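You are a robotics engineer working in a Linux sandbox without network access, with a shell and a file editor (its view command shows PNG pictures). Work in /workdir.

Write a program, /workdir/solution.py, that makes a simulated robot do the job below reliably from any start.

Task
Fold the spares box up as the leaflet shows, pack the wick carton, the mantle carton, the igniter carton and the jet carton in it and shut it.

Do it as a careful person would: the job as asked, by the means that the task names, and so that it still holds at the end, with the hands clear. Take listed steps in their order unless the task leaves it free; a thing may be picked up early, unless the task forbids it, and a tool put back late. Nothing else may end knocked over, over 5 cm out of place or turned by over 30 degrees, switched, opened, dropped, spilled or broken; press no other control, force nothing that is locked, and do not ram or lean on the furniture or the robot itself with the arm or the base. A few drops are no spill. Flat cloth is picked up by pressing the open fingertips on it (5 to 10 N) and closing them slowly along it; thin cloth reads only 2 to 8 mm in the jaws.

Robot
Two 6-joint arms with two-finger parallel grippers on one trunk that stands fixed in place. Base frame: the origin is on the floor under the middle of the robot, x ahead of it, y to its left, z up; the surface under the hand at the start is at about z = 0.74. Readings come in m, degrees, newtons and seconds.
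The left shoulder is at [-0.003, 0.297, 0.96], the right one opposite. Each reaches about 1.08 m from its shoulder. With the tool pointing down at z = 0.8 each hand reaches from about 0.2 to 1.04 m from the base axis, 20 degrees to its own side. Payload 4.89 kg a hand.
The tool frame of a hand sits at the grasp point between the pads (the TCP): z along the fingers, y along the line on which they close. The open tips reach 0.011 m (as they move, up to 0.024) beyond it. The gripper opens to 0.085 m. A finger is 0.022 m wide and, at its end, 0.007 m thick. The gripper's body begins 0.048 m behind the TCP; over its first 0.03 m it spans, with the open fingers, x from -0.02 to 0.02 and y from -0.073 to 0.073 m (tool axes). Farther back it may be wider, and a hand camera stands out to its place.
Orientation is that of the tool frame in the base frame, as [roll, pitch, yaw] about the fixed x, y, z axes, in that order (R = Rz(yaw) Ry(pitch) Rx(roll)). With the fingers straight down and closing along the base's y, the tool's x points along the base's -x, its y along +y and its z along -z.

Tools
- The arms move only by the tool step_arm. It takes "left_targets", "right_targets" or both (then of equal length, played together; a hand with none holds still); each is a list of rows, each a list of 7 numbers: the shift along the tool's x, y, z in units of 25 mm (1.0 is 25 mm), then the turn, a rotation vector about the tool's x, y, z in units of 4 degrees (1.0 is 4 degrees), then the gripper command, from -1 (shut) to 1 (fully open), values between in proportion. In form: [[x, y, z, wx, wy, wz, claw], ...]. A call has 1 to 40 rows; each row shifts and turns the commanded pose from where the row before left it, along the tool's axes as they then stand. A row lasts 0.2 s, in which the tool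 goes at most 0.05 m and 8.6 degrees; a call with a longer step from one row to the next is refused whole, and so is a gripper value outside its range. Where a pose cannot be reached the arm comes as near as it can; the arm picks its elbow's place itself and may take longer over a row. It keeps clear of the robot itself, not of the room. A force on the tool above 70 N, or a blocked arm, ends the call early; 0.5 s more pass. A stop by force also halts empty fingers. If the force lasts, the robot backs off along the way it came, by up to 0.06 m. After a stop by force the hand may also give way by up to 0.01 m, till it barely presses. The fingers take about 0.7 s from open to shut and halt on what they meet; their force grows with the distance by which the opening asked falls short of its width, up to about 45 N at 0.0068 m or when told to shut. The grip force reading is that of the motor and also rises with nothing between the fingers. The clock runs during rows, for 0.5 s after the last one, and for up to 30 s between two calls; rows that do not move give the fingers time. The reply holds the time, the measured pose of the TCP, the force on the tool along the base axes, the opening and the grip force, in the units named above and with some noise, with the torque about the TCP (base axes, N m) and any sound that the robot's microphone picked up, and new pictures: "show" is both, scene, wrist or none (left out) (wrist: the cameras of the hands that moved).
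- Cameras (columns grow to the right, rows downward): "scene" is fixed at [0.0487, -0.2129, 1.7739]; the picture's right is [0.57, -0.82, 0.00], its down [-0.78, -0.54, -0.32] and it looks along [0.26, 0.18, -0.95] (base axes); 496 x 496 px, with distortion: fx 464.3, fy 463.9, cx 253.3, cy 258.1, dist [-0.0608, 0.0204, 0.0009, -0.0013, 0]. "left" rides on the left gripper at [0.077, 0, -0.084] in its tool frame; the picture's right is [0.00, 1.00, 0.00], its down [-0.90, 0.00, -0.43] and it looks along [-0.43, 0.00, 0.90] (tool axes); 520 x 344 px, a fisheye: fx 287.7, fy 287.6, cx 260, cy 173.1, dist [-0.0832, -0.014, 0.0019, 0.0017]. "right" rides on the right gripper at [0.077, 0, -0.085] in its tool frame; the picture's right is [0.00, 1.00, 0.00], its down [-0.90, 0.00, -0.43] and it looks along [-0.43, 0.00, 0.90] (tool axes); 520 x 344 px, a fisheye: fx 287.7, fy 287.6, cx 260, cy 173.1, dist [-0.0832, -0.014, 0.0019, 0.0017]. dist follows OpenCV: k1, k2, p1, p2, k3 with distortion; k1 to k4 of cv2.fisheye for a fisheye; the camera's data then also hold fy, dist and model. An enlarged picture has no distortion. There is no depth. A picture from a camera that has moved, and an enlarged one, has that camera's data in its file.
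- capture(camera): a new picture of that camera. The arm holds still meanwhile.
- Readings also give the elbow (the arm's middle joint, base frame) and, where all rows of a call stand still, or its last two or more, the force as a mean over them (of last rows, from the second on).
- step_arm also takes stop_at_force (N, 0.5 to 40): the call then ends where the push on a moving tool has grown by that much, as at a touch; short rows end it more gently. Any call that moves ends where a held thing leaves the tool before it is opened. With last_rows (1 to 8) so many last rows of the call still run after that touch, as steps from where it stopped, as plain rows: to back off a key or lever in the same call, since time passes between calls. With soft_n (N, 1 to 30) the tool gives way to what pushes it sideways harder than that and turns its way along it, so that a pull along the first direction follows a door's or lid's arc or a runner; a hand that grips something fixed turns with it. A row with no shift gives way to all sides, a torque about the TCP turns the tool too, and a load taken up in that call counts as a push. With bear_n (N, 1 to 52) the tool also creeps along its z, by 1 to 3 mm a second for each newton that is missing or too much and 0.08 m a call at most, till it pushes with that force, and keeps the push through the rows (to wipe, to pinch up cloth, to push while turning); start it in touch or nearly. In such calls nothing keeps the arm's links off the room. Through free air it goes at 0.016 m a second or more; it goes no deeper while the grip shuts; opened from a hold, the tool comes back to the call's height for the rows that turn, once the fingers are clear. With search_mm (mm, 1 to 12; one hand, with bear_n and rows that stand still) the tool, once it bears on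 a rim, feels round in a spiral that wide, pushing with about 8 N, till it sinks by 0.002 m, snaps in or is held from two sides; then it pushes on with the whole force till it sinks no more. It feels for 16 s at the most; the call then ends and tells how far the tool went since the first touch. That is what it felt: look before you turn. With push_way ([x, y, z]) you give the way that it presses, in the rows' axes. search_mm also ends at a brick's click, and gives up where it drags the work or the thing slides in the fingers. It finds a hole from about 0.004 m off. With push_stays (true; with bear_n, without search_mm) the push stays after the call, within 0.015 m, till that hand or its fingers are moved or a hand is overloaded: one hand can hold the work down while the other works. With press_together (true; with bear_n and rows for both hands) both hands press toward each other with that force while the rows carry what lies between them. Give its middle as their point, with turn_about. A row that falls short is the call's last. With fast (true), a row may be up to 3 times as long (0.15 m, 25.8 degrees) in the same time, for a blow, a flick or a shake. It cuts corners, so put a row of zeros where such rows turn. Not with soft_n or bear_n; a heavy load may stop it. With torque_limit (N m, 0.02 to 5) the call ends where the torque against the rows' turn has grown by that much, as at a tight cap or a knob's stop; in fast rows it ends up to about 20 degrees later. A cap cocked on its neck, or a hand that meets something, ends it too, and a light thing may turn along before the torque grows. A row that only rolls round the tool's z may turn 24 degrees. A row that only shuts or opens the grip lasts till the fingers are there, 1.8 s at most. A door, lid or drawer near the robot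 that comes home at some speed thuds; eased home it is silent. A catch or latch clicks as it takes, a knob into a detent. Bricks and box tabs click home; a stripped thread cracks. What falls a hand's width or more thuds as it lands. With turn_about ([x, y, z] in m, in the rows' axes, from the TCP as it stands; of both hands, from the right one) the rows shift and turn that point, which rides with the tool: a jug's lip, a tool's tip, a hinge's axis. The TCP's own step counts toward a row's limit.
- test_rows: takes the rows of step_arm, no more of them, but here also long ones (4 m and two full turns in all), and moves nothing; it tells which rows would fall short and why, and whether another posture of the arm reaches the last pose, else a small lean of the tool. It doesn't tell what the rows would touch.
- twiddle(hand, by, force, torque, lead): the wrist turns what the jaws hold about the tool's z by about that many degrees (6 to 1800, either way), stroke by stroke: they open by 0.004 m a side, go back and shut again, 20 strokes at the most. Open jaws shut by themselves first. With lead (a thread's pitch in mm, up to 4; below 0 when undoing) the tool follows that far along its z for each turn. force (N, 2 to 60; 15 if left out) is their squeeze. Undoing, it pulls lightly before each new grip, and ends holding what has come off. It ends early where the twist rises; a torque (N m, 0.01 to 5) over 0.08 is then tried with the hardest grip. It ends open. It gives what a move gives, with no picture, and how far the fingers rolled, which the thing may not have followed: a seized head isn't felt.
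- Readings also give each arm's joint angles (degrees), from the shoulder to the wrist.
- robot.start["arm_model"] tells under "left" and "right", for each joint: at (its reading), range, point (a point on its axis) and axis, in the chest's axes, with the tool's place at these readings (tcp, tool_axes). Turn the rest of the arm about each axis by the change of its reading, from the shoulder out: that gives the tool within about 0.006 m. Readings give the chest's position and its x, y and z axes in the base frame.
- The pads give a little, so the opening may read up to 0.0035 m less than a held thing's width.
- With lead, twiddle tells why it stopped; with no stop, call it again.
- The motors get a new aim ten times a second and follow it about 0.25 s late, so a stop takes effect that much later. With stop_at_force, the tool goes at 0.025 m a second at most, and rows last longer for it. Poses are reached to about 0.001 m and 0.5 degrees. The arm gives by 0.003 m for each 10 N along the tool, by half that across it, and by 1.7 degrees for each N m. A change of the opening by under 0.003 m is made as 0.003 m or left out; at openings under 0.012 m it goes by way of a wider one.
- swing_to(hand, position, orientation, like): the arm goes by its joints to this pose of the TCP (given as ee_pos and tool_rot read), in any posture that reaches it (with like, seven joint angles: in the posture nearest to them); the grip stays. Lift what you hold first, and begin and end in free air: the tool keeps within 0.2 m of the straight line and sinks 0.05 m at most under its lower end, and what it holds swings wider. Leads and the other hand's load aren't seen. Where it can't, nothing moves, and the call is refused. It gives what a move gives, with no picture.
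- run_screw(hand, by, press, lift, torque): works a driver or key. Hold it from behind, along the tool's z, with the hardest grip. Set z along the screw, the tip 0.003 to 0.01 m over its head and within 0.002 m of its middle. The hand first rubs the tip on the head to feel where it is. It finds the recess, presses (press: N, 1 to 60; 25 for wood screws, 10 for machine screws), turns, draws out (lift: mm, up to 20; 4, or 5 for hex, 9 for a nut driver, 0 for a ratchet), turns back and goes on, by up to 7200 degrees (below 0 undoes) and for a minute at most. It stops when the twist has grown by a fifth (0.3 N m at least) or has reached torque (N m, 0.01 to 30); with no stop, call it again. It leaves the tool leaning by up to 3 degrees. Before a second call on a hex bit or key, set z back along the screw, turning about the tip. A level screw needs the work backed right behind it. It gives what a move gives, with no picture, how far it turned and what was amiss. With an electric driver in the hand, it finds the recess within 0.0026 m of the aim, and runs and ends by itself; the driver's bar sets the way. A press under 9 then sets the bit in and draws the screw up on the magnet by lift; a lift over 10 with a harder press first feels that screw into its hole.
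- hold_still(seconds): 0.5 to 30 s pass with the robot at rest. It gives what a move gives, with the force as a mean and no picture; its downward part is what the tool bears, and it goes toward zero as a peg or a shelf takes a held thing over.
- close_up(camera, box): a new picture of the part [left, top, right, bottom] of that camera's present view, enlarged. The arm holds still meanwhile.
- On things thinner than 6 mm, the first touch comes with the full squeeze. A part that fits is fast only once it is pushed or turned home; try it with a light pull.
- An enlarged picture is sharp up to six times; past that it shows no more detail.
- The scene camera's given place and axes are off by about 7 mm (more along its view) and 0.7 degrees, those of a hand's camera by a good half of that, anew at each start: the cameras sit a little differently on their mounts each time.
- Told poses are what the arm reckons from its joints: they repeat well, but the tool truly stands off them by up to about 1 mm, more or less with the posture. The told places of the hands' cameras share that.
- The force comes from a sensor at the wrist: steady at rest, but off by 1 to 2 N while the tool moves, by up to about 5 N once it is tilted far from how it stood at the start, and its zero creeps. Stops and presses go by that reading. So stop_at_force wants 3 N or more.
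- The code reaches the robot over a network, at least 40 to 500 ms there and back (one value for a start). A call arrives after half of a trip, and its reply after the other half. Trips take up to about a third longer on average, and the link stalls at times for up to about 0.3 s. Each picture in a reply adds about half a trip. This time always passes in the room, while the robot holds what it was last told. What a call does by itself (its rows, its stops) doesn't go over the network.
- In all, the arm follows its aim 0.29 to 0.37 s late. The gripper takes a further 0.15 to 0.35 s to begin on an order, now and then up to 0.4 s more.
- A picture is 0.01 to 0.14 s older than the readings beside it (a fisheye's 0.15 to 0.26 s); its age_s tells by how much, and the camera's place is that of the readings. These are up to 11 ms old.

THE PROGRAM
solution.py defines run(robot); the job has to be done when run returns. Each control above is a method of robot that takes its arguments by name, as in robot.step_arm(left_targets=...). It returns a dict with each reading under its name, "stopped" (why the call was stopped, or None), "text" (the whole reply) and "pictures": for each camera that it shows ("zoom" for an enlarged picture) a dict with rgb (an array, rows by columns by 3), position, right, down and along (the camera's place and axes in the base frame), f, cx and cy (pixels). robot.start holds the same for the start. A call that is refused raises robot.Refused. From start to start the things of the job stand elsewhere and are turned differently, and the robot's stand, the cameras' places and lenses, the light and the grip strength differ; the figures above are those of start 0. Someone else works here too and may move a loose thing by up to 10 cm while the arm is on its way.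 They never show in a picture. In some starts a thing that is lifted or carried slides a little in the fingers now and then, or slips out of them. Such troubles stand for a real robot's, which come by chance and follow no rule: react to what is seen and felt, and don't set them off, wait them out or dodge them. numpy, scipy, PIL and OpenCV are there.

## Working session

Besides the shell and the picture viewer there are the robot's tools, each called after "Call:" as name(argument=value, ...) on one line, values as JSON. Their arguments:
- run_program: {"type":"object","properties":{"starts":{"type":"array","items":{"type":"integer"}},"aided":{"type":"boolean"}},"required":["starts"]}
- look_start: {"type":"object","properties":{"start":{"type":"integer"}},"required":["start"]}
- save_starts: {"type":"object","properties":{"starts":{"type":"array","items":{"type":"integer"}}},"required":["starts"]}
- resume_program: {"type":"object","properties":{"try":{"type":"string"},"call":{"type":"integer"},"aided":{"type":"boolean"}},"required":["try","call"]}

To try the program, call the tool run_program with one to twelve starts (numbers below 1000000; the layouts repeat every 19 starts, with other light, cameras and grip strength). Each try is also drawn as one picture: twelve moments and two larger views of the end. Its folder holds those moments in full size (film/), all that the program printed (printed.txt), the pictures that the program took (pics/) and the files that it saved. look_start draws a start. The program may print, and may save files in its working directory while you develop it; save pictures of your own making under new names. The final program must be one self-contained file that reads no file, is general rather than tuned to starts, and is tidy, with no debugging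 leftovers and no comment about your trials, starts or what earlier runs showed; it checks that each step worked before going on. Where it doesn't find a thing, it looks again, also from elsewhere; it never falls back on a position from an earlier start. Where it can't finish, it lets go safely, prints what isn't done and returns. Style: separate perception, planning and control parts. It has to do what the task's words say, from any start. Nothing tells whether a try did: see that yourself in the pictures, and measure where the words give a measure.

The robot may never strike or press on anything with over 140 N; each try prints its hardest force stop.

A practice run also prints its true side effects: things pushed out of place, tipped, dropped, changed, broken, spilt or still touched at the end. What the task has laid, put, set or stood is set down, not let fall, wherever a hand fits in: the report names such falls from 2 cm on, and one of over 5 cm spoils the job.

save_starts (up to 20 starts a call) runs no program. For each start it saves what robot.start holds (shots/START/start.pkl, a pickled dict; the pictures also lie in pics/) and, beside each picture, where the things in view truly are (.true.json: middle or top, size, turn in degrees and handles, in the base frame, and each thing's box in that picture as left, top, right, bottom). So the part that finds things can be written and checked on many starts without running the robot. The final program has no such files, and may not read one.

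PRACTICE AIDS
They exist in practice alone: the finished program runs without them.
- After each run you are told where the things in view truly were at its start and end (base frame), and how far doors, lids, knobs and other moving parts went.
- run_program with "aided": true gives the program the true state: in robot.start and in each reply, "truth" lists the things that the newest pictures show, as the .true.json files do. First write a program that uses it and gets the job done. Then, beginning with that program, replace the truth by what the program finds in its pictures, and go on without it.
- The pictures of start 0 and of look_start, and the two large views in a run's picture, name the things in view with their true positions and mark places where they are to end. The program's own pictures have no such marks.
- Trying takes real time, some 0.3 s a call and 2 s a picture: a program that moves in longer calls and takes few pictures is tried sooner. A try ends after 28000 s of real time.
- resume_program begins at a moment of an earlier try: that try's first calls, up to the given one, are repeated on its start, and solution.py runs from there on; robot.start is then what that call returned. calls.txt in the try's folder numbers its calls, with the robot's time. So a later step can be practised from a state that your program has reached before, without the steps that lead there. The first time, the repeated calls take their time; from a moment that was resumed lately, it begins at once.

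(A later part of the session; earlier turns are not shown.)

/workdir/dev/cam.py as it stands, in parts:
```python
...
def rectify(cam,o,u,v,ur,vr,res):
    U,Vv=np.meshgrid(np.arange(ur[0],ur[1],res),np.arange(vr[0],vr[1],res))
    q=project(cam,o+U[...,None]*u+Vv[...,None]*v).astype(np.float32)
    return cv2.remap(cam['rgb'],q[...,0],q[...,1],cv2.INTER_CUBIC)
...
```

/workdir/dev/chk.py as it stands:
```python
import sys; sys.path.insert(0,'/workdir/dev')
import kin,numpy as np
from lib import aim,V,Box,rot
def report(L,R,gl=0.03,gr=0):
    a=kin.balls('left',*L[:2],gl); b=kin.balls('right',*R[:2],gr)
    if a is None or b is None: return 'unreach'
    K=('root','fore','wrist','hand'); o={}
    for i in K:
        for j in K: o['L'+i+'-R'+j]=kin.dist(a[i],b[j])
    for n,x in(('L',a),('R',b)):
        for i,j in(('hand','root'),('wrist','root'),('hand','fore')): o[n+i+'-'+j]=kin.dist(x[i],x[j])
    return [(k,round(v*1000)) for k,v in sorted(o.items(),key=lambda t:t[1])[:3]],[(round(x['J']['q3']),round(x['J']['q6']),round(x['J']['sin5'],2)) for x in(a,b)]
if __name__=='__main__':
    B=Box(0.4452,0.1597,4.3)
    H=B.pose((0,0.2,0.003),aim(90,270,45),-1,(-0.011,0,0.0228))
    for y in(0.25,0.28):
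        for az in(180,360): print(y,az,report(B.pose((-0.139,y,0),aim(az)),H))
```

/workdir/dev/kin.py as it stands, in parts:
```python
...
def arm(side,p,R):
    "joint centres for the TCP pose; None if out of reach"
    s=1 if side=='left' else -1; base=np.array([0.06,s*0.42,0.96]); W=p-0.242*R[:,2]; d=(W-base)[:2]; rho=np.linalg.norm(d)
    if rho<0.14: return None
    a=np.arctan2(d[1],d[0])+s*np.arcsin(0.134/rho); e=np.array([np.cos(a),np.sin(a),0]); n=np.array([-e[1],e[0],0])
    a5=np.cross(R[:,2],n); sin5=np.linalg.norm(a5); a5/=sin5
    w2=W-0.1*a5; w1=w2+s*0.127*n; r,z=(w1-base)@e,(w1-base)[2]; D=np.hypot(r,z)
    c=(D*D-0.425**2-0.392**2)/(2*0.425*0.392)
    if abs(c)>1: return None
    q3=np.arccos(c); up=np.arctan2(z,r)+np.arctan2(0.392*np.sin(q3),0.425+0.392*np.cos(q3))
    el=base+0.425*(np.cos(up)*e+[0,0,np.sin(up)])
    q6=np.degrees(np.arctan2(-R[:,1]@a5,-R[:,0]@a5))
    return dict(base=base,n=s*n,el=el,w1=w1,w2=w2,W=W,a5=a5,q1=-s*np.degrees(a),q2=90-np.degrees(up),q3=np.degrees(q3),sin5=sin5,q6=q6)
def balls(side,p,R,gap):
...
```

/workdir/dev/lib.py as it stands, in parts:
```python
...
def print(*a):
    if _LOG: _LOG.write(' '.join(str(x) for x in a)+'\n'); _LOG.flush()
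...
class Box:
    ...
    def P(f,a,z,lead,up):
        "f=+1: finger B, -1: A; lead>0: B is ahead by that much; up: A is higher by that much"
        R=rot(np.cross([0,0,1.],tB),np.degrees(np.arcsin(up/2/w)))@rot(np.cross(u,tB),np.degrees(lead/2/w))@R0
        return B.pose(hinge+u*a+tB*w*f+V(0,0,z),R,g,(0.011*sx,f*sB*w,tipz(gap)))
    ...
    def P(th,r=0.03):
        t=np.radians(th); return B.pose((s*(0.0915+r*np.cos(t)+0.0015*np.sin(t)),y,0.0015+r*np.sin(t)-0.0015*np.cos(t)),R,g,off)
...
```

```bash
cd /workdir; cat runs/038_start1/log.txt | cut -c1-400; cat runs/037_start1/log.txt | cut -c1-260 | tail -60
```

```text
3.53 times; it has an f, cx and cy of its own
([('Lhand-fore', 79), ('Rhand-fore', 79), ('Lhand-Rhand', 178)], [(79, -75, np.float64(0.99)), (112, -55, np.float64(1.0))])
left hand would fall short: row 6, 7, 8, 9, 10 (row 6: the arm would meet the other arm; short by 0.005 m and 0.0 degrees; no clear posture reaches the last pose from here; it does with the tool turned by [-1.0, -15.0, 0.0] degrees about the base axes)
clock: 814.2
left_ee_pos: [0.5498, 0.053, 0.8051]
left_tool_rot: [-149.7, -0.2, 87.0]
left_contact_force: [-0.4, -1.0, 2.0]
left_ft_torque: [0.03, 0.0, -0.04]
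left_finger_gap: 0.0721
left_grip_force: 0.3
left_joint angles: [20.7, 42.4, 0.0, 80.1, 93.4, 81.4, -74.5]
left_elbow: [0.3259, 0.3122, 1.274]
left hand out of reach, approached as far as the arm can: row 6 (row 6: the arm would meet the other arm; short by 0.005 m and 0.0 degrees)
right_ee_pos: [0.3022, 0.0696, 0.9128]
right_tool_rot: [-180.0, 6.0, 177.0]
right_contact_force: [-0.4, -0.3, 0.0]
right_ft_torque: [0.08, -0.01, 0.0]
right_finger_gap: 0.0
right_grip_force: 24.3
right_joint angles: [51.7, 13.5, 0.0, 111.6, 128.6, 94.9, 54.6]
right_elbow: [0.116, -0.338, 1.373]
left joints allow a turn about the tool's z of: [100.0, -250.0]
chest position: [0.0001, -0.0001, 0.9599]
chest axes: [[1.0, 0.0, 0.0001], [0.0, 1.0, 0.0], [-0.0001, 0.0, 1.0]]
[] #1 l: e=(0.1,-0.5,0.1) a=0.1 F=(-0.2,-0.2,-0.1) g=72 r: e=(0.4,-0.2,0.5) a=0.2 F=(-0.3,-0.6,0.5) g=30   
[] #2 r: e=(0.6,-0.3,-0.6) a=0.2 F=(-1.0,-0.6,0.6) g=30   
[pinch] #3 r: e=(0.6,-0.3,-0.6) a=0.3 F=(-0.3,-0.3,0.7) g=10   
[] #4 l: e=(-0.9,1.1,-0.9) a=0.1 F=(-0.2,-0.2,0.4) g=72   
     RS=90 LS=90 LF=90 LB=84 FW=89 WT=92 IW=88 LID=-2 FL=101 RW=45 [([0.467, 0.109, 0.742], -3.0, 0)]
[push] #8 l: e=(-0.1,1.8,-0.9) a=0.1 F=(-1.0,0.5,1.0) g=72   
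     RS=90 LS=90 LF=90 FW=90 WT=92 IW=88 LID=33 FL=101 LW=53 RW=45 [([0.467, 0.108, 0.742], -3.0, 0)]
[ridge] #10 l: e=(0.2,0.5,-0.3) a=0.2 F=(-0.5,-0.6,1.3) g=72   
     RS=90 LS=90 LF=90 FW=89 WT=92 IW=88 LID=36 FL=101 LW=53 RW=45 [([0.467, 0.109, 0.742], -3.0, 0)]
[] #12 r: e=(0.5,-0.3,-0.7) a=0.3 F=(-0.1,-0.2,-0.1) g=20   
[] #13 r: e=(-0.3,-0.4,-0.1) a=0.2 F=(-0.4,0.0,0.2) g=20   
     RS=90 RB=90 FW=89 WT=90 IW=89 BW=90 LID=37 FL=101 LW=53 RW=45 [([0.467, 0.109, 0.741], -3.0, 0)]
[] #15 r: e=(0.3,0.1,-1.1) a=0.3 F=(-0.4,-0.4,-0.3) g=0   
[] #16 r: e=(0.3,-0.1,0.6) a=0.4 F=(-0.6,0.1,0.9) g=0   
     RS=90 LS=90 LF=90 LB=90 WT=90 IW=89 LID=37 FL=101 LW=53 RW=45 [([0.467, 0.109, 0.741], -3.0, 0)]
[sq0.1] #18 l: e=(1.3,1.0,-0.3) a=0.2 F=(4.2,-0.3,1.8) g=73 r: e=(-0.7,-0.6,-1.0) a=0.6 F=(-4.7,-1.1,-0.1) g=0   
     RS=90 LS=90 LF=90 LB=90 WT=90 IW=89 LID=36 FL=101 LW=82 RW=48 [([0.46, 0.111, 0.741], -4.0, 0)]
[sq0.092] #20 l: e=(2.2,1.0,0.1) a=0.1 F=(6.3,-0.6,1.7) g=74 r: e=(-1.8,-0.1,-0.8) a=0.5 F=(-7.6,-0.2,-1.1) g=0   
     RS=90 LS=90 LF=90 LB=90 WT=90 IW=89 LID=36 FL=101 LW=96 RW=62 [([0.458, 0.113, 0.742], -4.0, 0)]
[sq0.088] #22 l: e=(2.1,1.5,-0.1) a=0.1 F=(6.3,-0.6,2.1) g=76 r: e=(-1.6,-0.3,-0.5) a=0.4 F=(-8.4,-0.5,-0.7) g=0   
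     RS=90 LS=90 LF=90 LB=90 WT=90 IW=89 LID=36 FL=101 LW=96 RW=78 [([0.462, 0.113, 0.742], -3.0, 0)]
[sq0.085] #24 l: e=(2.3,1.3,-0.2) a=0.1 F=(7.2,-1.2,1.1) g=76 r: e=(-1.7,-0.0,-0.1) a=0.4 F=(-8.4,0.1,-0.7) g=0   
     RS=90 LS=90 LF=90 LB=90 WT=90 IW=89 LID=36 FL=101 LW=96 RW=90 [([0.465, 0.113, 0.742], -3.0, 0)]
[sq0.083] #26 l: e=(3.1,1.0,-0.2) a=0.3 F=(8.9,-0.8,0.5) g=76 r: e=(-2.5,0.4,-0.4) a=0.5 F=(-10.3,1.1,-0.1) g=0   
     RS=90 LS=90 LF=90 LB=90 WT=90 IW=89 LID=36 FL=101 LW=96 RW=95 [([0.466, 0.113, 0.742], -3.0, 0)]
[a137] #28 l: e=(3.1,1.4,0.5) a=0.4 F=(7.5,0.3,3.0) g=76 r: e=(-2.2,0.0,-0.4) a=0.4 F=(-7.8,0.5,-1.4) g=0   
     RS=90 LS=90 LF=90 FW=89 WT=90 IW=89 LID=46 FL=101 LW=96 RW=96 [([0.468, 0.114, 0.742], -4.0, 0)]
[a147] #30 l: e=(4.5,3.3,3.6) a=0.7 F=(3.5,-0.6,1.2) g=72 r: e=(-2.1,1.4,2.6) a=0.6 F=(-4.7,0.1,-0.6) g=0  stopped in row 8 (left hand): the held thing left the tool; the commanded p 
[a147+] #31 l: e=(1.5,0.3,1.0) a=0.5 F=(7.1,-0.2,1.3) g=73 r: e=(-1.2,0.2,-0.3) a=0.2 F=(-8.4,-0.2,0.9) g=0   
     RS=90 LS=90 LF=90 FW=89 WT=90 IW=89 LID=56 FL=101 LW=97 RW=98 [([0.469, 0.113, 0.742], -5.0, 0)]
[rel] #33 l: e=(-1.6,-0.1,-0.1) a=0.4 F=(-0.7,-0.3,0.2) g=72 r: e=(1.0,0.5,0.9) a=0.0 F=(-0.2,0.0,0.7) g=0   
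     RS=90 LS=90 LF=90 FW=89 WT=90 IW=89 LID=56 FL=101 LW=87 RW=87 [([0.47, 0.113, 0.741], -5.0, 0)]
[] #35 r: e=(0.5,0.1,0.4) a=0.0 F=(-0.3,-0.5,-0.2) g=0   
[a160] #36 l: e=(-1.8,0.3,0.2) a=0.4 F=(-0.3,-1.1,1.5) g=72   
     RS=89 LF=90 RB=90 FW=89 WT=90 IW=89 LID=70 FL=101 LW=87 RW=86 [([0.47, 0.116, 0.741], -4.0, 0)]
[up] #38 l: e=(-1.2,0.2,0.6) a=0.4 F=(-0.4,-0.6,0.1) g=72   
     RS=89 LS=89 RB=90 FW=89 WT=90 IW=89 LID=70 FL=101 LW=87 RW=86 [([0.47, 0.116, 0.741], -4.0, 0)]
[a168] #40 l: e=(-2.7,-0.4,0.3) a=0.4 F=(-0.3,0.3,1.0) g=72   
     RS=89 LF=90 RB=90 FW=89 WT=90 IW=89 LID=78 FL=101 LW=87 RW=87 [([0.471, 0.114, 0.741], -5.0, 0)]
[up] #42 l: e=(-2.8,0.1,-0.4) a=0.4 F=(-0.2,-0.7,-0.1) g=72   
     RS=89 LF=90 RB=90 FW=89 WT=90 IW=89 LID=78 FL=101 LW=87 RW=87 [([0.471, 0.114, 0.741], -5.0, 0)]
[a174] #44 l: e=(-2.8,3.4,16.9) a=0.4 F=(-0.1,0.4,1.1) g=72   
     RS=89 LF=90 RB=90 FW=89 WT=90 IW=89 LID=78 FL=101 LW=87 RW=87 [([0.471, 0.114, 0.741], -5.0, 0)]
[up] #46 l: e=(-2.6,3.2,16.1) a=0.4 F=(-0.3,-0.3,-0.1) g=72   
     RS=89 LF=90 RB=90 FW=89 WT=90 IW=89 LID=78 FL=101 LW=87 RW=87 [([0.471, 0.114, 0.741], -5.0, 0)]
[a178] #48 l: e=(-2.4,5.1,27.5) a=0.4 F=(-0.5,-0.7,1.6) g=72   
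     RS=89 LF=90 RB=90 FW=89 WT=90 IW=89 LID=78 FL=101 LW=87 RW=87 [([0.471, 0.114, 0.741], -5.0, 0)]
[up] #50 l: e=(-2.4,4.3,27.7) a=0.4 F=(-0.5,-0.3,-0.4) g=72   
     RS=89 LF=90 RB=90 FW=89 WT=90 IW=89 LID=78 FL=101 LW=87 RW=87 [([0.471, 0.114, 0.741], -5.0, 0)]
[a181] #52 l: e=(-2.0,5.1,36.3) a=0.4 F=(0.1,-0.3,1.0) g=72   
     RS=89 LF=90 RB=90 FW=89 WT=90 IW=89 LID=78 FL=101 LW=87 RW=87 [([0.471, 0.114, 0.741], -5.0, 0)]
[a183] #54 l: e=(-2.1,5.0,42.2) a=0.4 F=(0.1,-0.4,0.9) g=72   
     RS=89 LF=90 RB=90 FW=89 WT=90 IW=89 LID=78 FL=101 LW=87 RW=87 [([0.471, 0.114, 0.741], -5.0, 0)]
[release] #57 l: e=(-1.1,6.0,42.1) a=0.4 F=(-0.4,-0.9,-0.1) g=72   
     RS=89 LS=89 LF=90 FW=89 WT=90 IW=89 LID=78 FL=101 LW=87 RW=87 [([0.471, 0.114, 0.741], -5.0, 0)]
[] #59 l: e=(-1.0,5.2,42.2) a=0.4 F=(0.7,-0.9,0.0) g=0 r: e=(0.7,-0.6,0.5) a=0.2 F=(-1.1,-0.3,0.0) g=0   
     LF=90 RB=90 LB=90 FW=89 WT=90 IW=89 BW=91 FL=101 [([0.471, 0.114, 0.741], -5.0, 0)]
```

```bash
cd /workdir
cat > dev/layouts.py <<'E'
import json,glob,pickle,numpy as np
def truth(k):
    T={}
    for f in glob.glob(f'/workdir/shots/{k}/pics/*.true.json'):
        for t in json.load(open(f)): T[t['name']]=t
    return T
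def start(k): return pickle.load(open(f'/workdir/shots/{k}/start.pkl','rb'))
E
cat > /tmp/a.py <<'E'
import sys; sys.path.insert(0,'/workdir/dev')
from layouts import *
for k in range(19):
    T=truth(k); s=start(k); g=lambda n:(T[n]['centre'][:2],T[n]['yaw']) if n in T else None
    print(k,g('spares box'),g('spares box leaflet'),g('spares board'),T['spares box']['foot_top_z'] if 'spares box' in T else None,s['left_ee_pos'],s['right_ee_pos'])
print(T['spares box leaflet'],T['spares board']); print(s['arm_model']); print([k for k in s]); print(set(n for k in range(19) for n in truth(k)))
E
python3 /tmp/a.py
```

```text
Traceback (most recent call last):
  File "/tmp/a.py", line 4, in <module>
    T=truth(k); s=start(k); g=lambda n:(T[n]['centre'][:2],T[n]['yaw']) if n in T else None
  File "/workdir/dev/layouts.py", line 5, in truth
    for t in json.load(open(f)): T[t['name']]=t
                                   ~^^^^^^^^
TypeError: string indices must be integers, not 'str'
```

```bash
cd /workdir; sed -i "s/for t in json.load(open(f)): T/for t in json.load(open(f))['things']: T/" dev/layouts.py; python3 /tmp/a.py 2>&1 | cut -c1-2500
```

```text
0 ([0.351, 0.099], 11.0) ([0.688, -0.096], -79.0) ([0.381, -0.265], -138.0) [0.74, 0.743] [0.5603, 0.0113, 1.023] [0.4504, -0.4208, 1.0302]
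1 ([0.446, 0.158], 5.0) None None [0.74, 0.743] [0.5659, 0.2268, 1.0337] [0.6671, -0.384, 1.0393]
2 ([0.402, 0.132], -20.0) ([0.743, -0.185], -87.0) None [0.74, 0.743] [0.537, 0.1604, 1.0641] [0.659, -0.3949, 1.0302]
3 ([0.477, 0.218], 16.0) ([0.768, 0.007], -75.0) None [0.74, 0.743] [0.6006, 0.2385, 1.0551] [0.6837, -0.2654, 1.0374]
4 ([0.407, 0.153], -9.0) ([0.696, -0.153], -98.0) None [0.74, 0.743] [0.6309, 0.2351, 0.977] [0.5852, -0.3423, 1.0681]
5 ([0.385, 0.24], 20.0) ([0.774, 0.021], -84.0) ([0.439, -0.183], 66.0) [0.74, 0.743] [0.6226, 0.1337, 1.0365] [0.5977, -0.2726, 0.9993]
6 ([0.357, 0.179], 14.0) ([0.681, 0.022], -85.0) ([0.379, -0.178], 74.0) [0.74, 0.743] [0.7205, 0.3198, 0.9843] [0.6527, -0.2818, 0.9843]
7 ([0.522, 0.207], 17.0) ([0.808, -0.001], -103.0) ([0.575, -0.228], 180.0) [0.74, 0.743] [0.6853, 0.2183, 1.0276] [0.5559, -0.321, 1.0393]
8 ([0.495, 0.148], -19.0) ([0.771, 0.012], -90.0) ([0.468, -0.21], -24.0) [0.74, 0.743] [0.5507, 0.1042, 1.0438] [0.6085, -0.2991, 1.0207]
9 ([0.436, 0.252], -31.0) ([0.744, 0.129], -88.0) ([0.394, -0.164], -175.0) [0.74, 0.743] [0.5358, 0.1624, 1.0465] [0.5235, -0.1999, 1.023]
10 ([0.391, 0.265], -5.0) ([0.698, -0.058], -87.0) ([0.474, -0.179], 1.0) [0.74, 0.743] [0.5326, 0.1752, 0.9974] [0.526, -0.3165, 1.0029]
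11 ([0.368, 0.261], 16.0) ([0.656, 0.062], -93.0) ([0.379, -0.14], -2.0) [0.74, 0.743] [0.6249, 0.2749, 1.0698] [0.5329, -0.1741, 1.0145]
12 ([0.405, 0.067], -21.0) ([0.766, -0.108], -77.0) ([0.424, -0.234], 87.0) [0.74, 0.743] [0.5545, 0.0823, 1.0665] [0.6106, -0.4823, 1.007]
13 ([0.358, 0.11], -11.0) ([0.696, -0.12], -99.0) ([0.441, -0.276], 179.0) [0.74, 0.743] [0.6587, 0.1326, 1.014] [0.6192, -0.4085, 0.9845]
14 ([0.369, 0.282], -47.0) ([0.656, 0.017], -90.0) ([0.347, -0.096], -1.0) [0.74, 0.743] [0.6332, 0.3535, 1.0497] [0.5369, -0.1618, 1.0825]
15 ([0.425, 0.214], -20.0) ([0.723, -0.005], -98.0) None [0.74, 0.743] [0.5289, 0.1861, 0.9931] [0.6393, -0.3265, 1.0783]
16 ([0.365, 0.196], 5.0) ([0.745, -0.017], -86.0) ([0.502, -0.142], 10.0) [0.74, 0.743] [0.599, 0.224, 1.0692] [0.6724, -0.3196, 0.98]
17 ([0.426, 0.137], 31.0) ([0.756, -0.079], -107.0) ([0.405, -0.276], -151.0) [0.74, 0.743] [0.5604, 0.01, 1.0291] [0.5161, -0.3895, 1.0025]
18 ([0.532, 0.25], -17.0) ([0.804, -0.04], -93.0) ([0.514, -0.178], 171.0) [0.74, 0.743] [0.6425, 0.3408, 1.0123] [0.6638, -0.2014, 1.0235]
{'name': 'spares box leaflet', 'centre': [0.804, -0.04, 0.873], 'size': [0.42, 0.193, 0.265], 'yaw': -93.0, 'tilt': 0, 'foot_top_z': [0.74, 1.005], 'box': [-27, 153, 185, 397]} {'name': 'spares board', 'centre': [0.514, -0.178, 0.745], 'size': [0.14, 0.3, 0.011], 'yaw': 171.0, 'tilt': 0, 'foot_top_z': [0.74, 0.751], 'box': [-24, 1, 68, 130]}
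{'left': {'at': [-5.44, 13.46, 0.0, 94.21, 107.66, 89.98, -5.41], 'range': [[-170.0, 170.0], [-95.0, 112.0], [0.0, 0.0], [2.0, 164.0], [-66.0, 273.0], [-170.0, 170.0], [-175.0, 175.0]], 'point': [[0.06, 0.42, 0.0], [0.0731, 0.2826, 0.0], [0.0731, 0.2826, 0.0], [0.1592, 0.4224, 0.4133], [0.531, 0.4578, 0.2943], [0.543, 0.3314, 0.2943], [0.6425, 0.3408, 0.1943]], 'axis': [[0.0, 0.0, -1.0], [-0.0948, 0.9955, 0.0], [0.0, 0.0, 0.0], [-0.0948, 0.9955, 0.0], [0.0948, -0.9955, 0.0], [0.9955, 0.0948, -0.0003], [0.0002, 0.0004, 1.0]], 'slides': [False, False, False, False, False, False, False], 'tcp': [0.6425, 0.3408, 0.0523], 'tool_axes': [[-1.0, -0.0006, 0.0002], [-0.0006, 1.0, -0.0004], [-0.0002, -0.0004, -1.0]]}, 'right': {'at': [7.86, 20.27, 0.0, 83.48, 103.76, 90.02, 7.85], 'range': [[-170.0, 170.0], [-95.0, 112.0], [0.0, 0.0], [2.0, 164.0], [-66.0, 273.0], [-170.0, 170.0], [-175.0, 175.0]], 'point': [[0.06, -0.42, 0.0], [0.0411, -0.2833, 0.0], [0.0411, -0.2833, 0.0], [0.2049, -0.3929, 0.3987], [0.5821, -0.3409, 0.3055], [0.5648, -0.2151, 0.3055], [0.6638, -0.2014, 0.2055]], 'axis': [[0.0, 0.0, 1.0], [-0.1367, 0.9906, 0.0], [0.0, 0.0, 0.0], [-0.1367, 0.9906, 0.0], [0.1367, -0.9906, 0.0], [-0.9906, -0.1367, -0.0002], [0.0003, -0.0004, -1.0]], 'slides': [False, False, False, False, False, False, False], 'tcp': [0.6639, -0.2015, 0.0635], 'tool_axes': [[-1.0, -0.0001, -0.0003], [-0.0001, 1.0, -0.0004], [0.0003, -0.0004, -1.0]]}}
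['stopped', 'text', 'clock', 'left_ee_pos', 'left_tool_rot', 'left_contact_force', 'left_ft_torque', 'left_finger_gap', 'left_grip_force', 'left_joint angles', 'left_elbow', 'right_ee_pos', 'right_tool_rot', 'right_contact_force', 'right_ft_torque', 'right_finger_gap', 'right_grip_force', 'right_joint angles', 'right_elbow', 'chest position', 'chest axes', 'pictures', 'arm_model']
{'wick carton', 'igniter carton', 'spares box lid flap', 'spares box lid', 'spares box inner wall', 'spares box left side', 'spares board', 'spares box left front ear', 'spares box right front ear', 'spares box left back ear', 'spares box wall top', 'spares box inside', 'spares box right side', 'spares box', 'jet carton', 'spares box right back ear', 'spares box front wall', 'spares box right lid wing', 'spares box left lid wing', 'mantle carton', 'spares box leaflet', 'spares box back wall'}
```

```bash
cd /workdir; sed -i 's/return dict(base=base,n=s\*n,/return dict(base=base,n=-s*n,/' dev/kin.py
cat > /tmp/a.py <<'E'
import sys; sys.path.insert(0,'/workdir/dev')
from layouts import *; from cam import *; import cv2, kin
from scipy.spatial.transform import Rotation as Rot
from chk import report
E=lambda r:Rot.from_euler('xyz',r,degrees=True).as_matrix()
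print(report((np.array([0.5498,0.053,0.8051]),E([-149.7,-0.2,87])),(np.array([0.3022,0.0696,0.9128]),E([-180,6,177])),0.072,0))
half=[(88.5,-183.5),(93,-144),(93,-97),(95,-147),(121,-147),(132,-128),(132,120),(121,141),(95,141),(88,143),(120,180),(120,301),(88,313),(82,320),(71,352)]
out=np.array(half+[(-x,y) for x,y in half[::-1]])/1000
ims=[]; res=0.003
for k in range(19):
    T=truth(k); s=start(k); cam=s['pictures']['scene']
    # image: right=-y, down=-x
    im=rectify(cam,np.array([0,0,0.74]),np.array([0,-1.,0]),np.array([-1.,0,0]),(-0.75,0.5),(-0.95,-0.05),res)[...,::-1].copy()
    px=lambda P:np.int32(np.c_[(-P[:,1]+0.75)/res,(-P[:,0]+0.95)/res])
    def R(a): a=np.radians(a); return np.array([[np.cos(a),-np.sin(a)],[np.sin(a),np.cos(a)]])
    t=T['spares box']; cv2.polylines(im,[px(out@R(t['yaw']).T+t['centre'][:2])],True,(0,255,0))
    for n in T:
        if n.endswith(('leaflet','board','carton')):
            t=T[n]; c=np.array([(1,1),(1,-1),(-1,-1),(-1,1)])*t['size'][:2]/2; cv2.polylines(im,[px(c@R(t['yaw']).T+t['centre'][:2])],True,(255,0,255))
    cv2.circle(im,tuple(px(np.array([[0.06,0.42]]))[0]),int(0.27/res),(0,0,255)); cv2.circle(im,tuple(px(np.array([[0.06,-0.42]]))[0]),int(0.27/res),(0,0,255))
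    cv2.putText(im,str(k),(5,20),0,0.7,(0,255,255),2); ims.append(im)
ims.append(ims[0]*0)
cv2.imwrite('v/a.png',np.vstack([np.hstack(ims[i:i+4]) for i in range(0,20,4)]))
E
python3 /tmp/a.py
```

```text
([('Lfore-Rhand', 28), ('Lroot-Rhand', 43), ('Lfore-Rwrist', 59)], [(80, -75, np.float64(0.99)), (112, -55, np.float64(1.0))])
```

View /workdir/v/a.png

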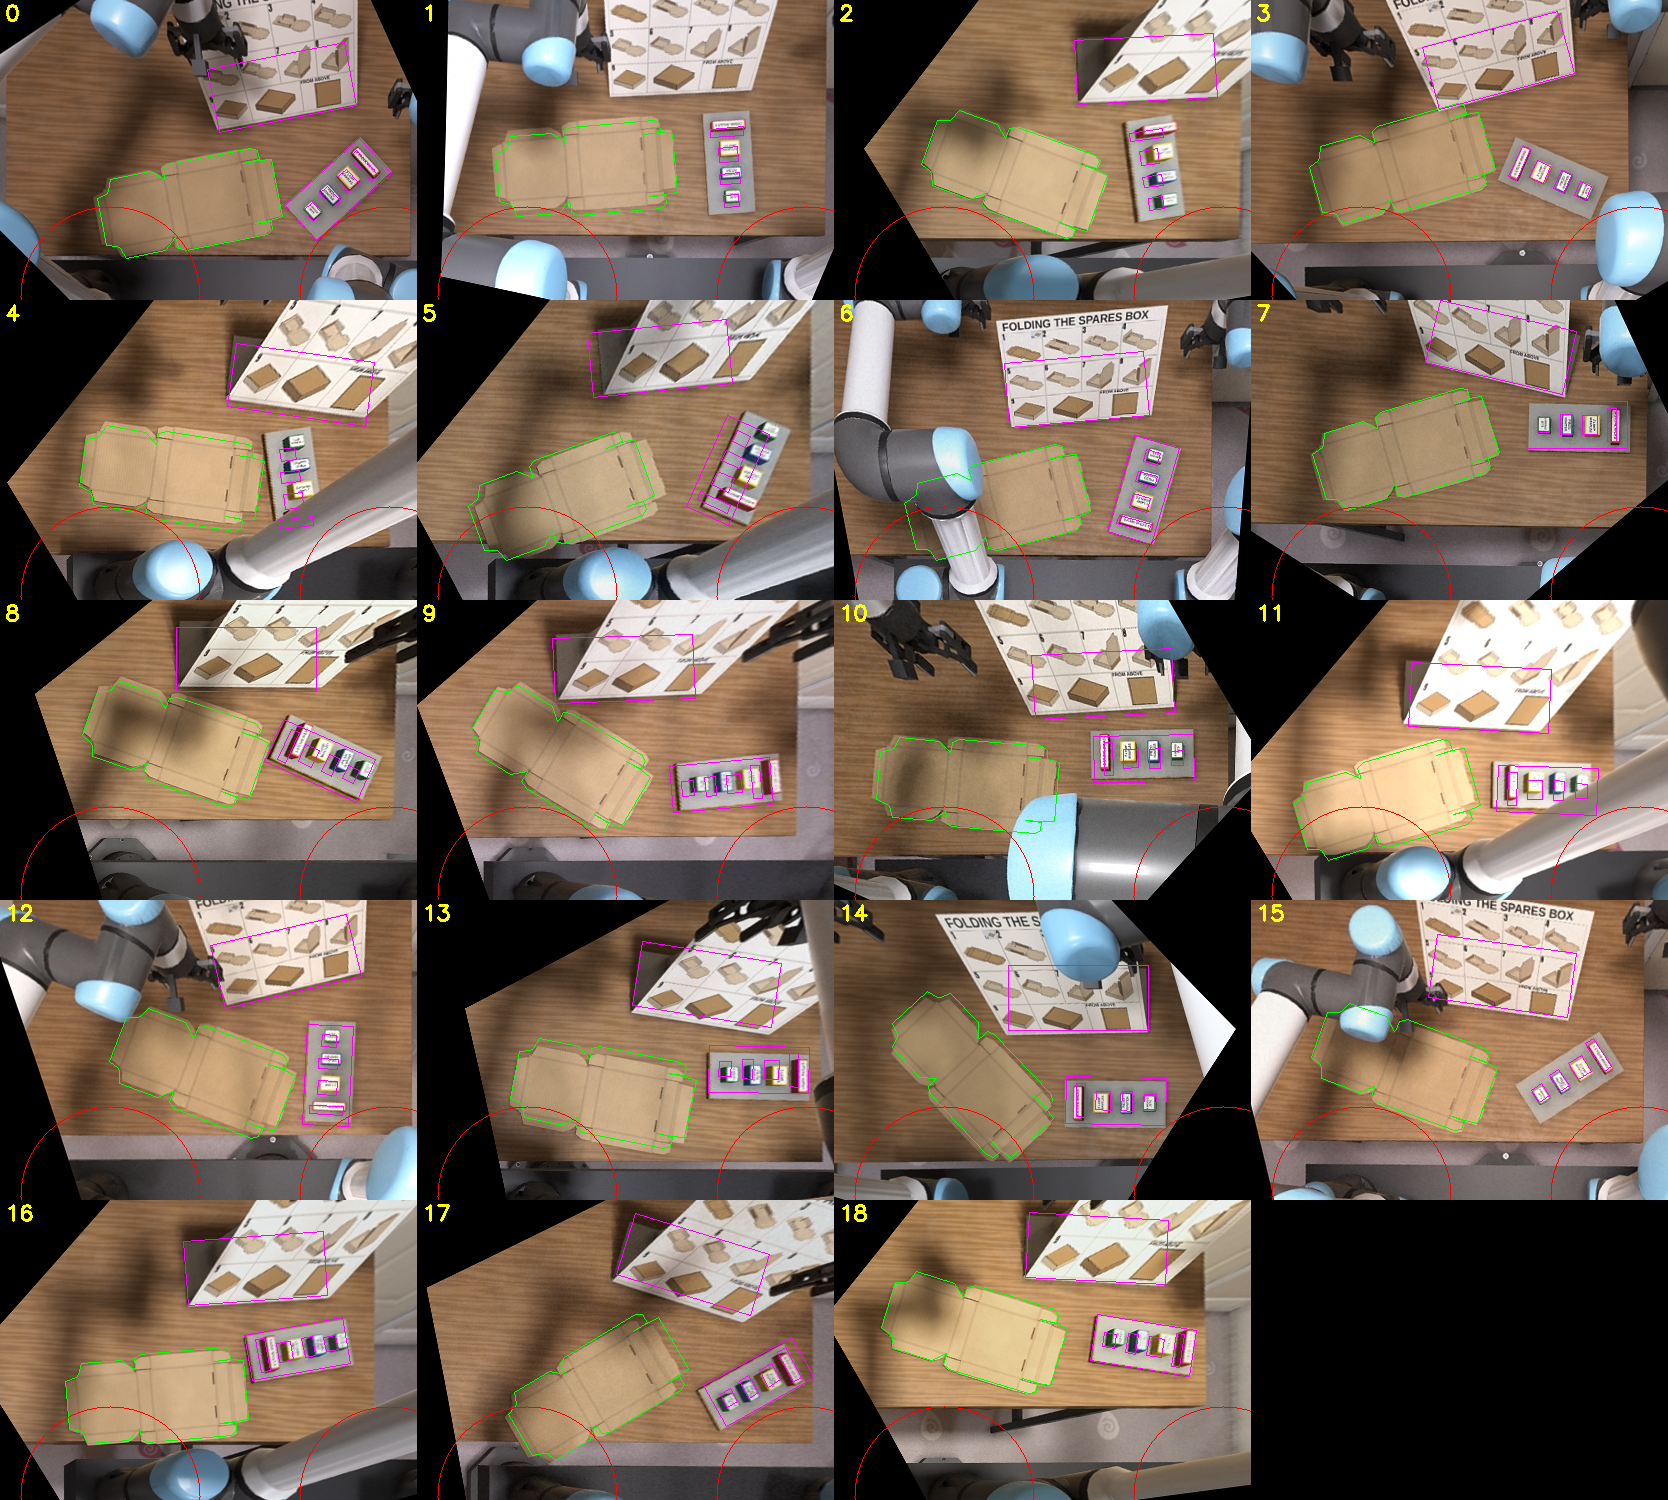

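```bash
mkdir -p /workdir/src; cd /workdir/src
cat > a_geometry.py <<'E'
"""Folds the spares box as its leaflet shows, packs the four cartons in it and shuts it.

The file has five parts: geometry, perception, planning, control and the job itself.
Lengths are in metres, angles in degrees and forces in newtons.
"""
import heapq
import itertools
import re
from dataclasses import dataclass, field, replace
from typing import NamedTuple

import cv2
import numpy as np
from scipy.optimize import least_squares
from scipy.spatial.transform import Rotation


class Trouble(Exception):
    """A step did not go as planned."""


# ======================================================================================
# Geometry: frames, the hands, the arms and the box
# ======================================================================================

TABLE = 0.74
HANDS = ("left", "right")
OTHER = {"left": "right", "right": "left"}
X, Y, Z = np.eye(3)
FULL_GAP = 0.085
PAD_HALF_WIDTH = 0.011
PAD_HALF_DEPTH = 0.0057


def vec(*values):
    return np.array(values, float)


def sin(angle):
    return np.sin(np.radians(angle))


def cos(angle):
    return np.cos(np.radians(angle))


def heading(angle):
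    return vec(cos(angle), sin(angle), 0)


def turn(axis, angle):
    return Rotation.from_rotvec(np.radians(angle) * axis / np.linalg.norm(axis)).as_matrix()


def wrap(angle, period=360):
    return (angle + period / 2) % period - period / 2


def aim(azimuth, lean_way=0, lean=0):
    """Fingers down with the camera toward `azimuth`, the wrist leaning toward `lean_way`."""
    return turn(heading(lean_way + 90), lean) @ turn(Z, azimuth) @ np.diag([1., -1., -1.])


def tip_length(gap):
    """How far the fingertips reach beyond the TCP at this opening."""
    return np.interp(gap, [0, .015, .03, .045, .06, .085], [.0228, .0229, .0222, .0205, .0175, .0102])


class Pose(NamedTuple):
    """A hand's TCP, its axes and its opening."""
    p: np.ndarray
    R: np.ndarray
    gap: float

    def shifted(self, by):
        return self._replace(p=self.p + by)

    def opened(self, gap):
        return self._replace(gap=gap)


def tip_at(point, R, gap=0., x=0., y=0.):
    """The pose that puts the point (x, y) of the fingertips' end plane at `point`."""
    return Pose(point - R @ vec(x, y, tip_length(gap)), R, gap)


def stack(poses):
    return Pose(*(np.array(part) for part in zip(*poses)))


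class Place(NamedTuple):
    """Where a thing lies on the table."""
    x: float
    y: float
    yaw: float

    @property
    def origin(self):
        return vec(self.x, self.y, TABLE)

    @property
    def axes(self):
        return turn(Z, self.yaw)

    def point(self, local):
        return local @ self.axes.T + self.origin

    def local(self, point):
        return (point - self.origin) @ self.axes

    def pose(self, local):
        return Pose(self.point(local.p), self.axes @ local.R, local.gap)

    def shifted(self, local):
        return Place(*self.point(local)[:2], self.yaw)


def beads(start, end, radius, count):
    """Spheres (x, y, z, radius) strung along a segment; the ends may be batches of points."""
    start, end = np.broadcast_arrays(start, end)
    t = np.linspace(0, 1, count)[:, None]
    centres = start[..., None, :] * (1 - t) + end[..., None, :] * t
    return np.concatenate([centres, np.full(centres.shape[:-1] + (1,), radius)], -1)


def hand_spheres(gap):
    """Spheres around a hand, in its tool frame."""
    half, tip, spread = gap / 2, tip_length(gap), gap / FULL_GAP
    parts = []
    for s in (1, -1):
        parts += [beads(vec(0, s * (half + .006), tip - .011), vec(0, s * (half + .006), tip - .04), .012, 3),
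                  beads(vec(0, s * (half + .024), tip - .053),
                        vec(0, s * (.057 + .012 * spread), -.068 - .024 * spread), .013, 4),
                  beads(vec(0, s * (.6 * half + .01), -.05), vec(0, s * .024, -.085), .022, 2)]
    parts += [beads(vec(0, 0, -.11), vec(0, 0, -.23), .042, 4),
              beads(vec(-.044, 0, -.1), vec(-.044, 0, -.115), .022, 2),
              beads(vec(.081, -.01, -.103), vec(.081, .01, -.103), .024, 2)]
    return np.concatenate(parts)


class Arm:
    """The posture and bulk of one arm for a batch of poses."""

    def __init__(self, hand, pose):
        side = 1 if hand == "left" else -1
        base = vec(.06, side * .42, .96)
        tool_z = pose.R[..., 2]
        wrist3 = pose.p - .242 * tool_z
        out = wrist3 - base
        radius = np.hypot(out[..., 0], out[..., 1])
        plane = np.arctan2(out[..., 1], out[..., 0]) + side * np.arcsin(.134 / np.maximum(radius, .135))
        ahead = np.stack([np.cos(plane), np.sin(plane), 0 * plane], -1)
        across = np.cross(Z, ahead)
        axis5 = np.cross(tool_z, across)
        sine5 = np.linalg.norm(axis5, axis=-1)
        axis5 = axis5 / np.maximum(sine5, 1e-9)[..., None]
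        inward = -side * across
        wrist2 = wrist3 - .1 * axis5
        wrist1 = wrist2 - .127 * inward
        far, high = np.sum((wrist1 - base) * ahead, -1), wrist1[..., 2] - base[2]
        span = np.hypot(far, high)
        bend = np.arccos(np.clip((span ** 2 - .425 ** 2 - .392 ** 2) / (2 * .425 * .392), -1, 1))
        rise = np.arctan2(high, far) + np.arctan2(.392 * np.sin(bend), .425 + .392 * np.cos(bend))
        elbow = base + .425 * (np.cos(rise)[..., None] * ahead + np.sin(rise)[..., None] * Z)
        self.plane = np.degrees(plane)
        self.roll = np.degrees(np.arctan2(-np.sum(pose.R[..., 1] * axis5, -1), -np.sum(pose.R[..., 0] * axis5, -1)))
        self.joint_room = np.minimum.reduce([span - .125, .80 - span, far - .1, (sine5 - .35) * .2,
                                             (172 - np.abs(self.roll)) * .002])
        column = base + 0 * inward
        self.root = np.concatenate([beads(column - .14 * Z, column + .02 * Z, .062, 4),
                                    beads(column + .04 * inward, column + .158 * inward, .06, 3),
                                    beads(column + .138 * inward, elbow + .138 * inward, .052, 11)[..., 1:, :]], -2)
        self.forearm = np.concatenate([beads(elbow + .147 * inward, elbow + .027 * inward, .056, 4),
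                                       beads(elbow + .007 * inward, wrist1, .04, 11)], -2)
        self.wrist = np.concatenate([beads(wrist1 - .02 * inward, wrist2, .042, 4),
                                     beads(wrist2 - .01 * axis5, wrist3 + .01 * axis5, .042, 4)], -2)
        gaps, which = np.unique(np.round(pose.gap, 3), return_inverse=True)
        local = np.array([hand_spheres(gap) for gap in gaps])[which.reshape(np.shape(pose.gap))]
        centres = local[..., :3] @ np.swapaxes(pose.R, -1, -2) + pose.p[..., None, :]
        self.hand = np.concatenate([centres, np.broadcast_to(local[..., 3:], centres.shape[:-1] + (1,))], -1)
        self.links = np.concatenate([self.root, self.forearm, self.wrist], -2)
        self.spheres = np.concatenate([self.links, self.hand], -2)


def gap_between(a, b):
    """The least distance between two sets of spheres, batch by batch."""
    squares = (np.sum(a[..., :3] ** 2, -1)[..., :, None] + np.sum(b[..., :3] ** 2, -1)[..., None, :]
               - 2 * a[..., :3] @ np.swapaxes(b[..., :3], -1, -2))
    return (np.sqrt(np.maximum(squares, 0)) - a[..., :, None, 3] - b[..., None, :, 3]).min((-1, -2))
E
cat > /workdir/solution.py <<'E'
import sys,re,pickle; sys.path.insert(0,'/workdir/src')
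from a_geometry import *
def rows(poses,cur):
    out=[]
    for q in poses:
        out.append([*map(float,cur.R.T@(q.p-cur.p)/0.025),*map(float,np.degrees(Rotation.from_matrix(cur.R.T@q.R).as_rotvec())/4),q.gap/0.085*2-1]); cur=q
    return out
def lerp(a,b,n):
    rv=Rotation.from_matrix(a.R.T@b.R).as_rotvec()
    return [Pose(a.p+(b.p-a.p)*t,a.R@Rotation.from_rotvec(rv*t).as_matrix(),b.gap) for t in np.arange(1,n+1)/n]
def run(robot):
    s=robot.start; rng=np.random.default_rng(0); res=[]
    cur={h:Pose(np.array(s[h+'_ee_pos']),Rotation.from_euler('xyz',s[h+'_tool_rot'],degrees=True).as_matrix(),0.085) for h in HANDS}
    def rnd(h,near=False):
        while 1:
            q=tip_at(vec(rng.uniform(.2,.6),rng.uniform(-.05,.45),rng.uniform(.745,.9)),aim(rng.choice([90,180,270,225,135]),rng.uniform(0,360),rng.choice([0,0,15,30,45])),0.085)
            if near or Arm(h,q).joint_room>0.005: return q
    home={'left':Pose(vec(.5,.55,1.03),aim(180),.085),'right':Pose(vec(.5,-.5,1.03),aim(180),.085)}
    robot.step_arm(**{h+'_targets':rows(lerp(cur[h],home[h],12),cur[h]) for h in HANDS})
    for i in range(260):
        a=HANDS[i%2]; b=OTHER[a]
        if i<180:
            while 1:
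                qa,qb=rnd(a),rnd(b); A=Arm(a,qa); P=lerp(home[b],qb,36); Bm=Arm(b,stack(P))
                d=gap_between(Bm.spheres,A.spheres)
                if d[-1]<0 and d[3]>0.08 and gap_between(Bm.hand,A.hand)[np.argmax(d<0)]>0.02: break
            k=np.argmax(d<-0.0); P=lerp(P[max(k-10,0)],P[min(k+2,35)],36)
            W={a:lerp(home[a],qa,2)+[qa]*38,b:[home[b]]*2+lerp(home[b],P[0],2)+P}
        else:
            q=rnd(a,True); sg=1 if a=='left' else -1
            q=q._replace(p=vec(rng.uniform(.1,.25),sg*rng.uniform(.1,.55),q.p[2])); q0=q._replace(p=vec(.45,q.p[1],q.p[2]))
            W={a:lerp(home[a],q0,3)+lerp(q0,q,37),b:[home[b]]*40}
        try: r=robot.test_rows(**{h+'_targets':rows(W[h],home[h]) for h in HANDS})
        except robot.Refused as e: r={'text':'refused '+str(e)}
        res.append(({h:[tuple(q) for q in W[h]] for h in W},r['text']))
    pickle.dump(res,open('probe.pkl','wb')); print(res[0][1],res[-1][1])
E
```

```text
(no output)
```

Call:
run_program(starts=[1], aided=true)

```text
start 1: the program ran to its end; ended at 127 s after 261 calls; force stops 0; side effects: none; picture: runs/039_start1/film.png
truly, at the start (base frame, m): spares box middle [0.446, 0.158, 0.741], turned 5.0 degrees; wick carton middle [0.553, -0.18, 0.759], turned -86.0 degrees; spares box inside top [0.446, 0.16, 0.743], turned 5.0 degrees; mantle carton middle [0.486, -0.184, 0.759], turned -86.0 degrees; igniter carton middle [0.414, -0.189, 0.759], turned -86.0 degrees; jet carton middle [0.346, -0.194, 0.759], turned -86.0 degrees; spares box right back ear middle [0.548, 0.283, 0.741], turned to 0.0 degrees (shut 90.0, open 0.0); spares box right side middle [0.558, 0.167, 0.741], turned to 0.0 degrees (shut 90.0, open 0.0); spares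 box back wall middle [0.437, 0.275, 0.741], turned to -0.0 degrees (shut 90.0, open 0.0); spares box right lid wing middle [0.53, 0.397, 0.741], turned to 0.0 degrees (shut 90.0, open 0.0); spares box right front ear middle [0.567, 0.049, 0.741], turned to 0.0 degrees (shut 90.0, open 0.0); spares box lid middle [0.428, 0.386, 0.741], turned to 0.0 degrees (shut 90.0, open 0.0); spares box front wall middle [0.455, 0.041, 0.741], turned to -0.0 degrees (shut 90.0, open 0.0); spares box wall top middle [0.457, 0.018, 0.741], turned to 0.0 degrees (shut 90.0, open 0.0); spares box left back ear middle [0.326, 0.265, 0.741], turned to 0.0 degrees (shut 90.0, open 0.0); spares box left side middle [0.335, 0.149, 0.741], turned to 0.0 degrees (shut 90.0, open 0.0)
truly, at the end (base frame, m): spares box middle [0.446, 0.158, 0.741], turned 5.0 degrees; wick carton middle [0.553, -0.18, 0.759], turned -86.0 degrees; spares box inside top [0.446, 0.16, 0.743], turned 5.0 degrees; mantle carton middle [0.486, -0.184, 0.759], turned -86.0 degrees; igniter carton middle [0.414, -0.189, 0.759], turned -86.0 degrees; jet carton middle [0.346, -0.194, 0.759], turned -86.0 degrees; spares box lid flap middle [0.42, 0.493, 0.741], turned to 0.0 degrees (shut 90.0, open 0.0); spares box right lid wing middle [0.53, 0.397, 0.741], turned to 0.0 degrees (shut 90.0, open 0.0); spares box lid middle [0.428, 0.386, 0.741], turned to 0.0 degrees (shut 90.0, open 0.0); spares box left lid wing middle [0.326, 0.381, 0.741], turned to 0.0 degrees (shut 90.0, open 0.0); spares box right back ear middle [0.548, 0.283, 0.741], turned to 0.0 degrees (shut 90.0, open 0.0); spares box back wall middle [0.437, 0.275, 0.741], turned to -0.0 degrees (shut 90.0, open 0.0); spares board middle [0.448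, -0.187, 0.745], turned -86.0 degrees; spares box left back ear middle [0.326, 0.265, 0.741], turned to 0.0 degrees (shut 90.0, open 0.0)
truly, parts that move: spares box right back ear turns from 90 (shut) to 0 (open) degrees: 0 at the start, 0 to 0 on the way, 0 at the end; spares box right side turns from 90 (shut) to 0 (open) degrees: 0 at the start, 0 to 0 on the way, 0 at the end; spares box back wall turns from 90 (shut) to 0 (open) degrees: -0 at the start, -0 to -0 on the way, -0 at the end; spares box right lid wing turns from 90 (shut) to 0 (open) degrees: 0 at the start, 0 to 0 on the way, 0 at the end; spares box right front ear turns from 90 (shut) to 0 (open) degrees: 0 at the start, 0 to 0 on the way, 0 at the end; spares box lid turns from 90 (shut) to 0 (open) degrees: 0 at the start, 0 to 0 on the way, 0 at the end; spares box front wall turns from 90 (shut) to 0 (open) degrees: -0 at the start, -0 to -0 on the way, -0 at the end; spares box wall top turns from 90 (shut) to 0 (open) degrees: 0 at the start, 0 to 0 on the way, 0 at the end
right hand would fall short: row 34, 35, 36, 37, 38, 39, 40 (row 34: the arm would meet the other arm; short by 0.004 m and 0.0 degrees; no clear posture reaches the last pose from here) right hand would fall short: row 32, 33, 34, 35, 36, 37, 38, 39, 40 (row 32: the arm would meet the robot's body; short by 0.008 m and 0.0 degrees; no clear posture reaches the last pose from here)
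```

```bash
cd /workdir; cat > /tmp/a.py <<'E'
import sys,re,pickle,collections; sys.path.insert(0,'/workdir/src')
from a_geometry import *
res=pickle.load(open('runs/039_start1/probe.pkl','rb')); G=collections.defaultdict(list); K=('root','forearm','wrist','hand'); ok=collections.defaultdict(list)
for i,(W,t) in enumerate(res):
    A={h:Arm(h,stack([Pose(*q) for q in W[h]])) for h in W}
    ms=list(re.finditer(r'(left|right) hand would fall short: row (\d+).*?\(row \d+: ([^;]*);',t))
    pair={a+'-'+b:np.minimum(gap_between(getattr(A['left'],a),getattr(A['right'],b)),gap_between(getattr(A['left'],b),getattr(A['right'],a))) for j,a in enumerate(K) for b in K[j:]}
    if not ms: k=40; why='none'; h=HANDS[i%2]
    else: m=min(ms,key=lambda m:int(m.group(2))); h=m.group(1); k=int(m.group(2))-1; why=m.group(3)
    B=A[h]; S=np.concatenate([B.hand,B.wrist],1)
    own={'hand-root':gap_between(B.hand,B.root),'wrist-root':gap_between(B.wrist,B.root),'hand-fore':gap_between(B.hand,B.forearm),
      'plate':(np.linalg.norm(np.maximum(np.stack([S[...,0]-.15,S[...,2]-.7975],-1),0),axis=-1)-S[...,3]).min(-1),'joint':B.joint_room}
    if 'other arm' in why and k>=4:
        n=min(pair,key=lambda n:pair[n][k]); G[why,n].append(round(pair[n][k]*1000))
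    elif k<40 and k>=3:
        n=min(own,key=lambda n:own[n][k]); G[why,n].append((round(own[n][k]*1000),round(own['plate'][k]*1000)))
    else: G[why,'early' if k<40 else ''].append(i)
for k,v in G.items(): print(k,sorted(v))
E
python3 /tmp/a.py
```

```text
('the arm would meet the other arm', 'root-wrist') [-19, -11, -11, -10, -8, -7, -7, -5, 0, 0, 2, 2, 5, 15, 43, 45, 52]
('the arm would meet the other arm', 'wrist-wrist') [-20, -19, -18, -18, -18, -18, -17, -15, -15, -14, -14, -14, -14, -13, -13, -13, -13, -13, -12, -12, -12, -12, -11, -11, -11, -10, -10, -10, -9, -9, -9, -8, -8, -8, -8, -7, -7, -6, -4, -4, -4, -3, -2, -1, 0, 0, 0, 3, 5, 8, 9, 9, 9, 9, 11, 11, 13, 13, 15, 18, 18, 19, 19, 19, 19, 21, 22]
('the arm would meet the other arm', 'wrist-hand') [-16, -15, -15, -14, -14, -14, -13, -12, -12, -12, -11, -11, -11, -10, -10, -10, -10, -9, -9, -9, -9, -8, -8, -8, -8, -7, -7, -7, -7, -7, -7, -7, -6, -6, -5, -5, -5, -5, -5, -4, -3, -2, -2, -2, 0, 3, 4, 6, 9, 9, 10, 11, 13, 13, 17]
('the arm would meet the other arm', 'forearm-wrist') [-5, 1, 6, 11, 11, 12, 15, 16, 18, 18, 23, 43, 45, 47, 51]
('none', '') [5, 52, 57, 60, 74, 99, 103, 124, 139, 145, 180, 181, 197, 199, 203, 209, 211, 212, 215, 217, 220, 222, 225, 247, 248, 250]
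('the arm would meet the other arm', 'hand-hand') [7, 15, 16, 22]
("the arm would meet the robot's body", 'plate') [(-13, -13), (-12, -12), (1, 1), (1, 1), (3, 3), (4, 4), (6, 6), (7, 7), (11, 11), (11, 11), (36, 36)]
('the arm would meet the other arm', 'root-hand') [-13, -7, -3, -3, 4, 7, 8, 8]
('the arm would meet the other arm', 'hand-fore') [(80, 367), (80, 370)]
("the arm would meet the robot's body", 'hand-root') [(11, 65), (13, 35), (17, 93), (20, 72), (21, 64), (22, 125), (25, 122)]
("the arm would meet the robot's body", 'joint') [(-62, 122), (-52, 106), (-40, 95), (-38, 99), (-36, 125), (-35, 93), (-32, 123), (-32, 126), (-30, 61), (-27, 115), (-22, 102), (-21, 43), (-20, 142), (-19, 100), (-12, 90), (-11, 32), (-9, 101), (-3, 47), (-2, 96), (-1, 60), (-1, 77), (1, 193), (3, 37), (4, 58), (7, 95), (11, 120), (12, 113), (13, 152), (14, 86), (14, 109), (15, 46), (15, 90), (16, 36), (16, 57), (16, 111), (17, 38), (17, 124), (18, 99), (18, 109), (19, 91), (19, 117), (19, 145), (20, 70), (20, 93), (20, 112), (21, 108), (22, 174)]
("the arm would meet the robot's body", 'early') [216]
```

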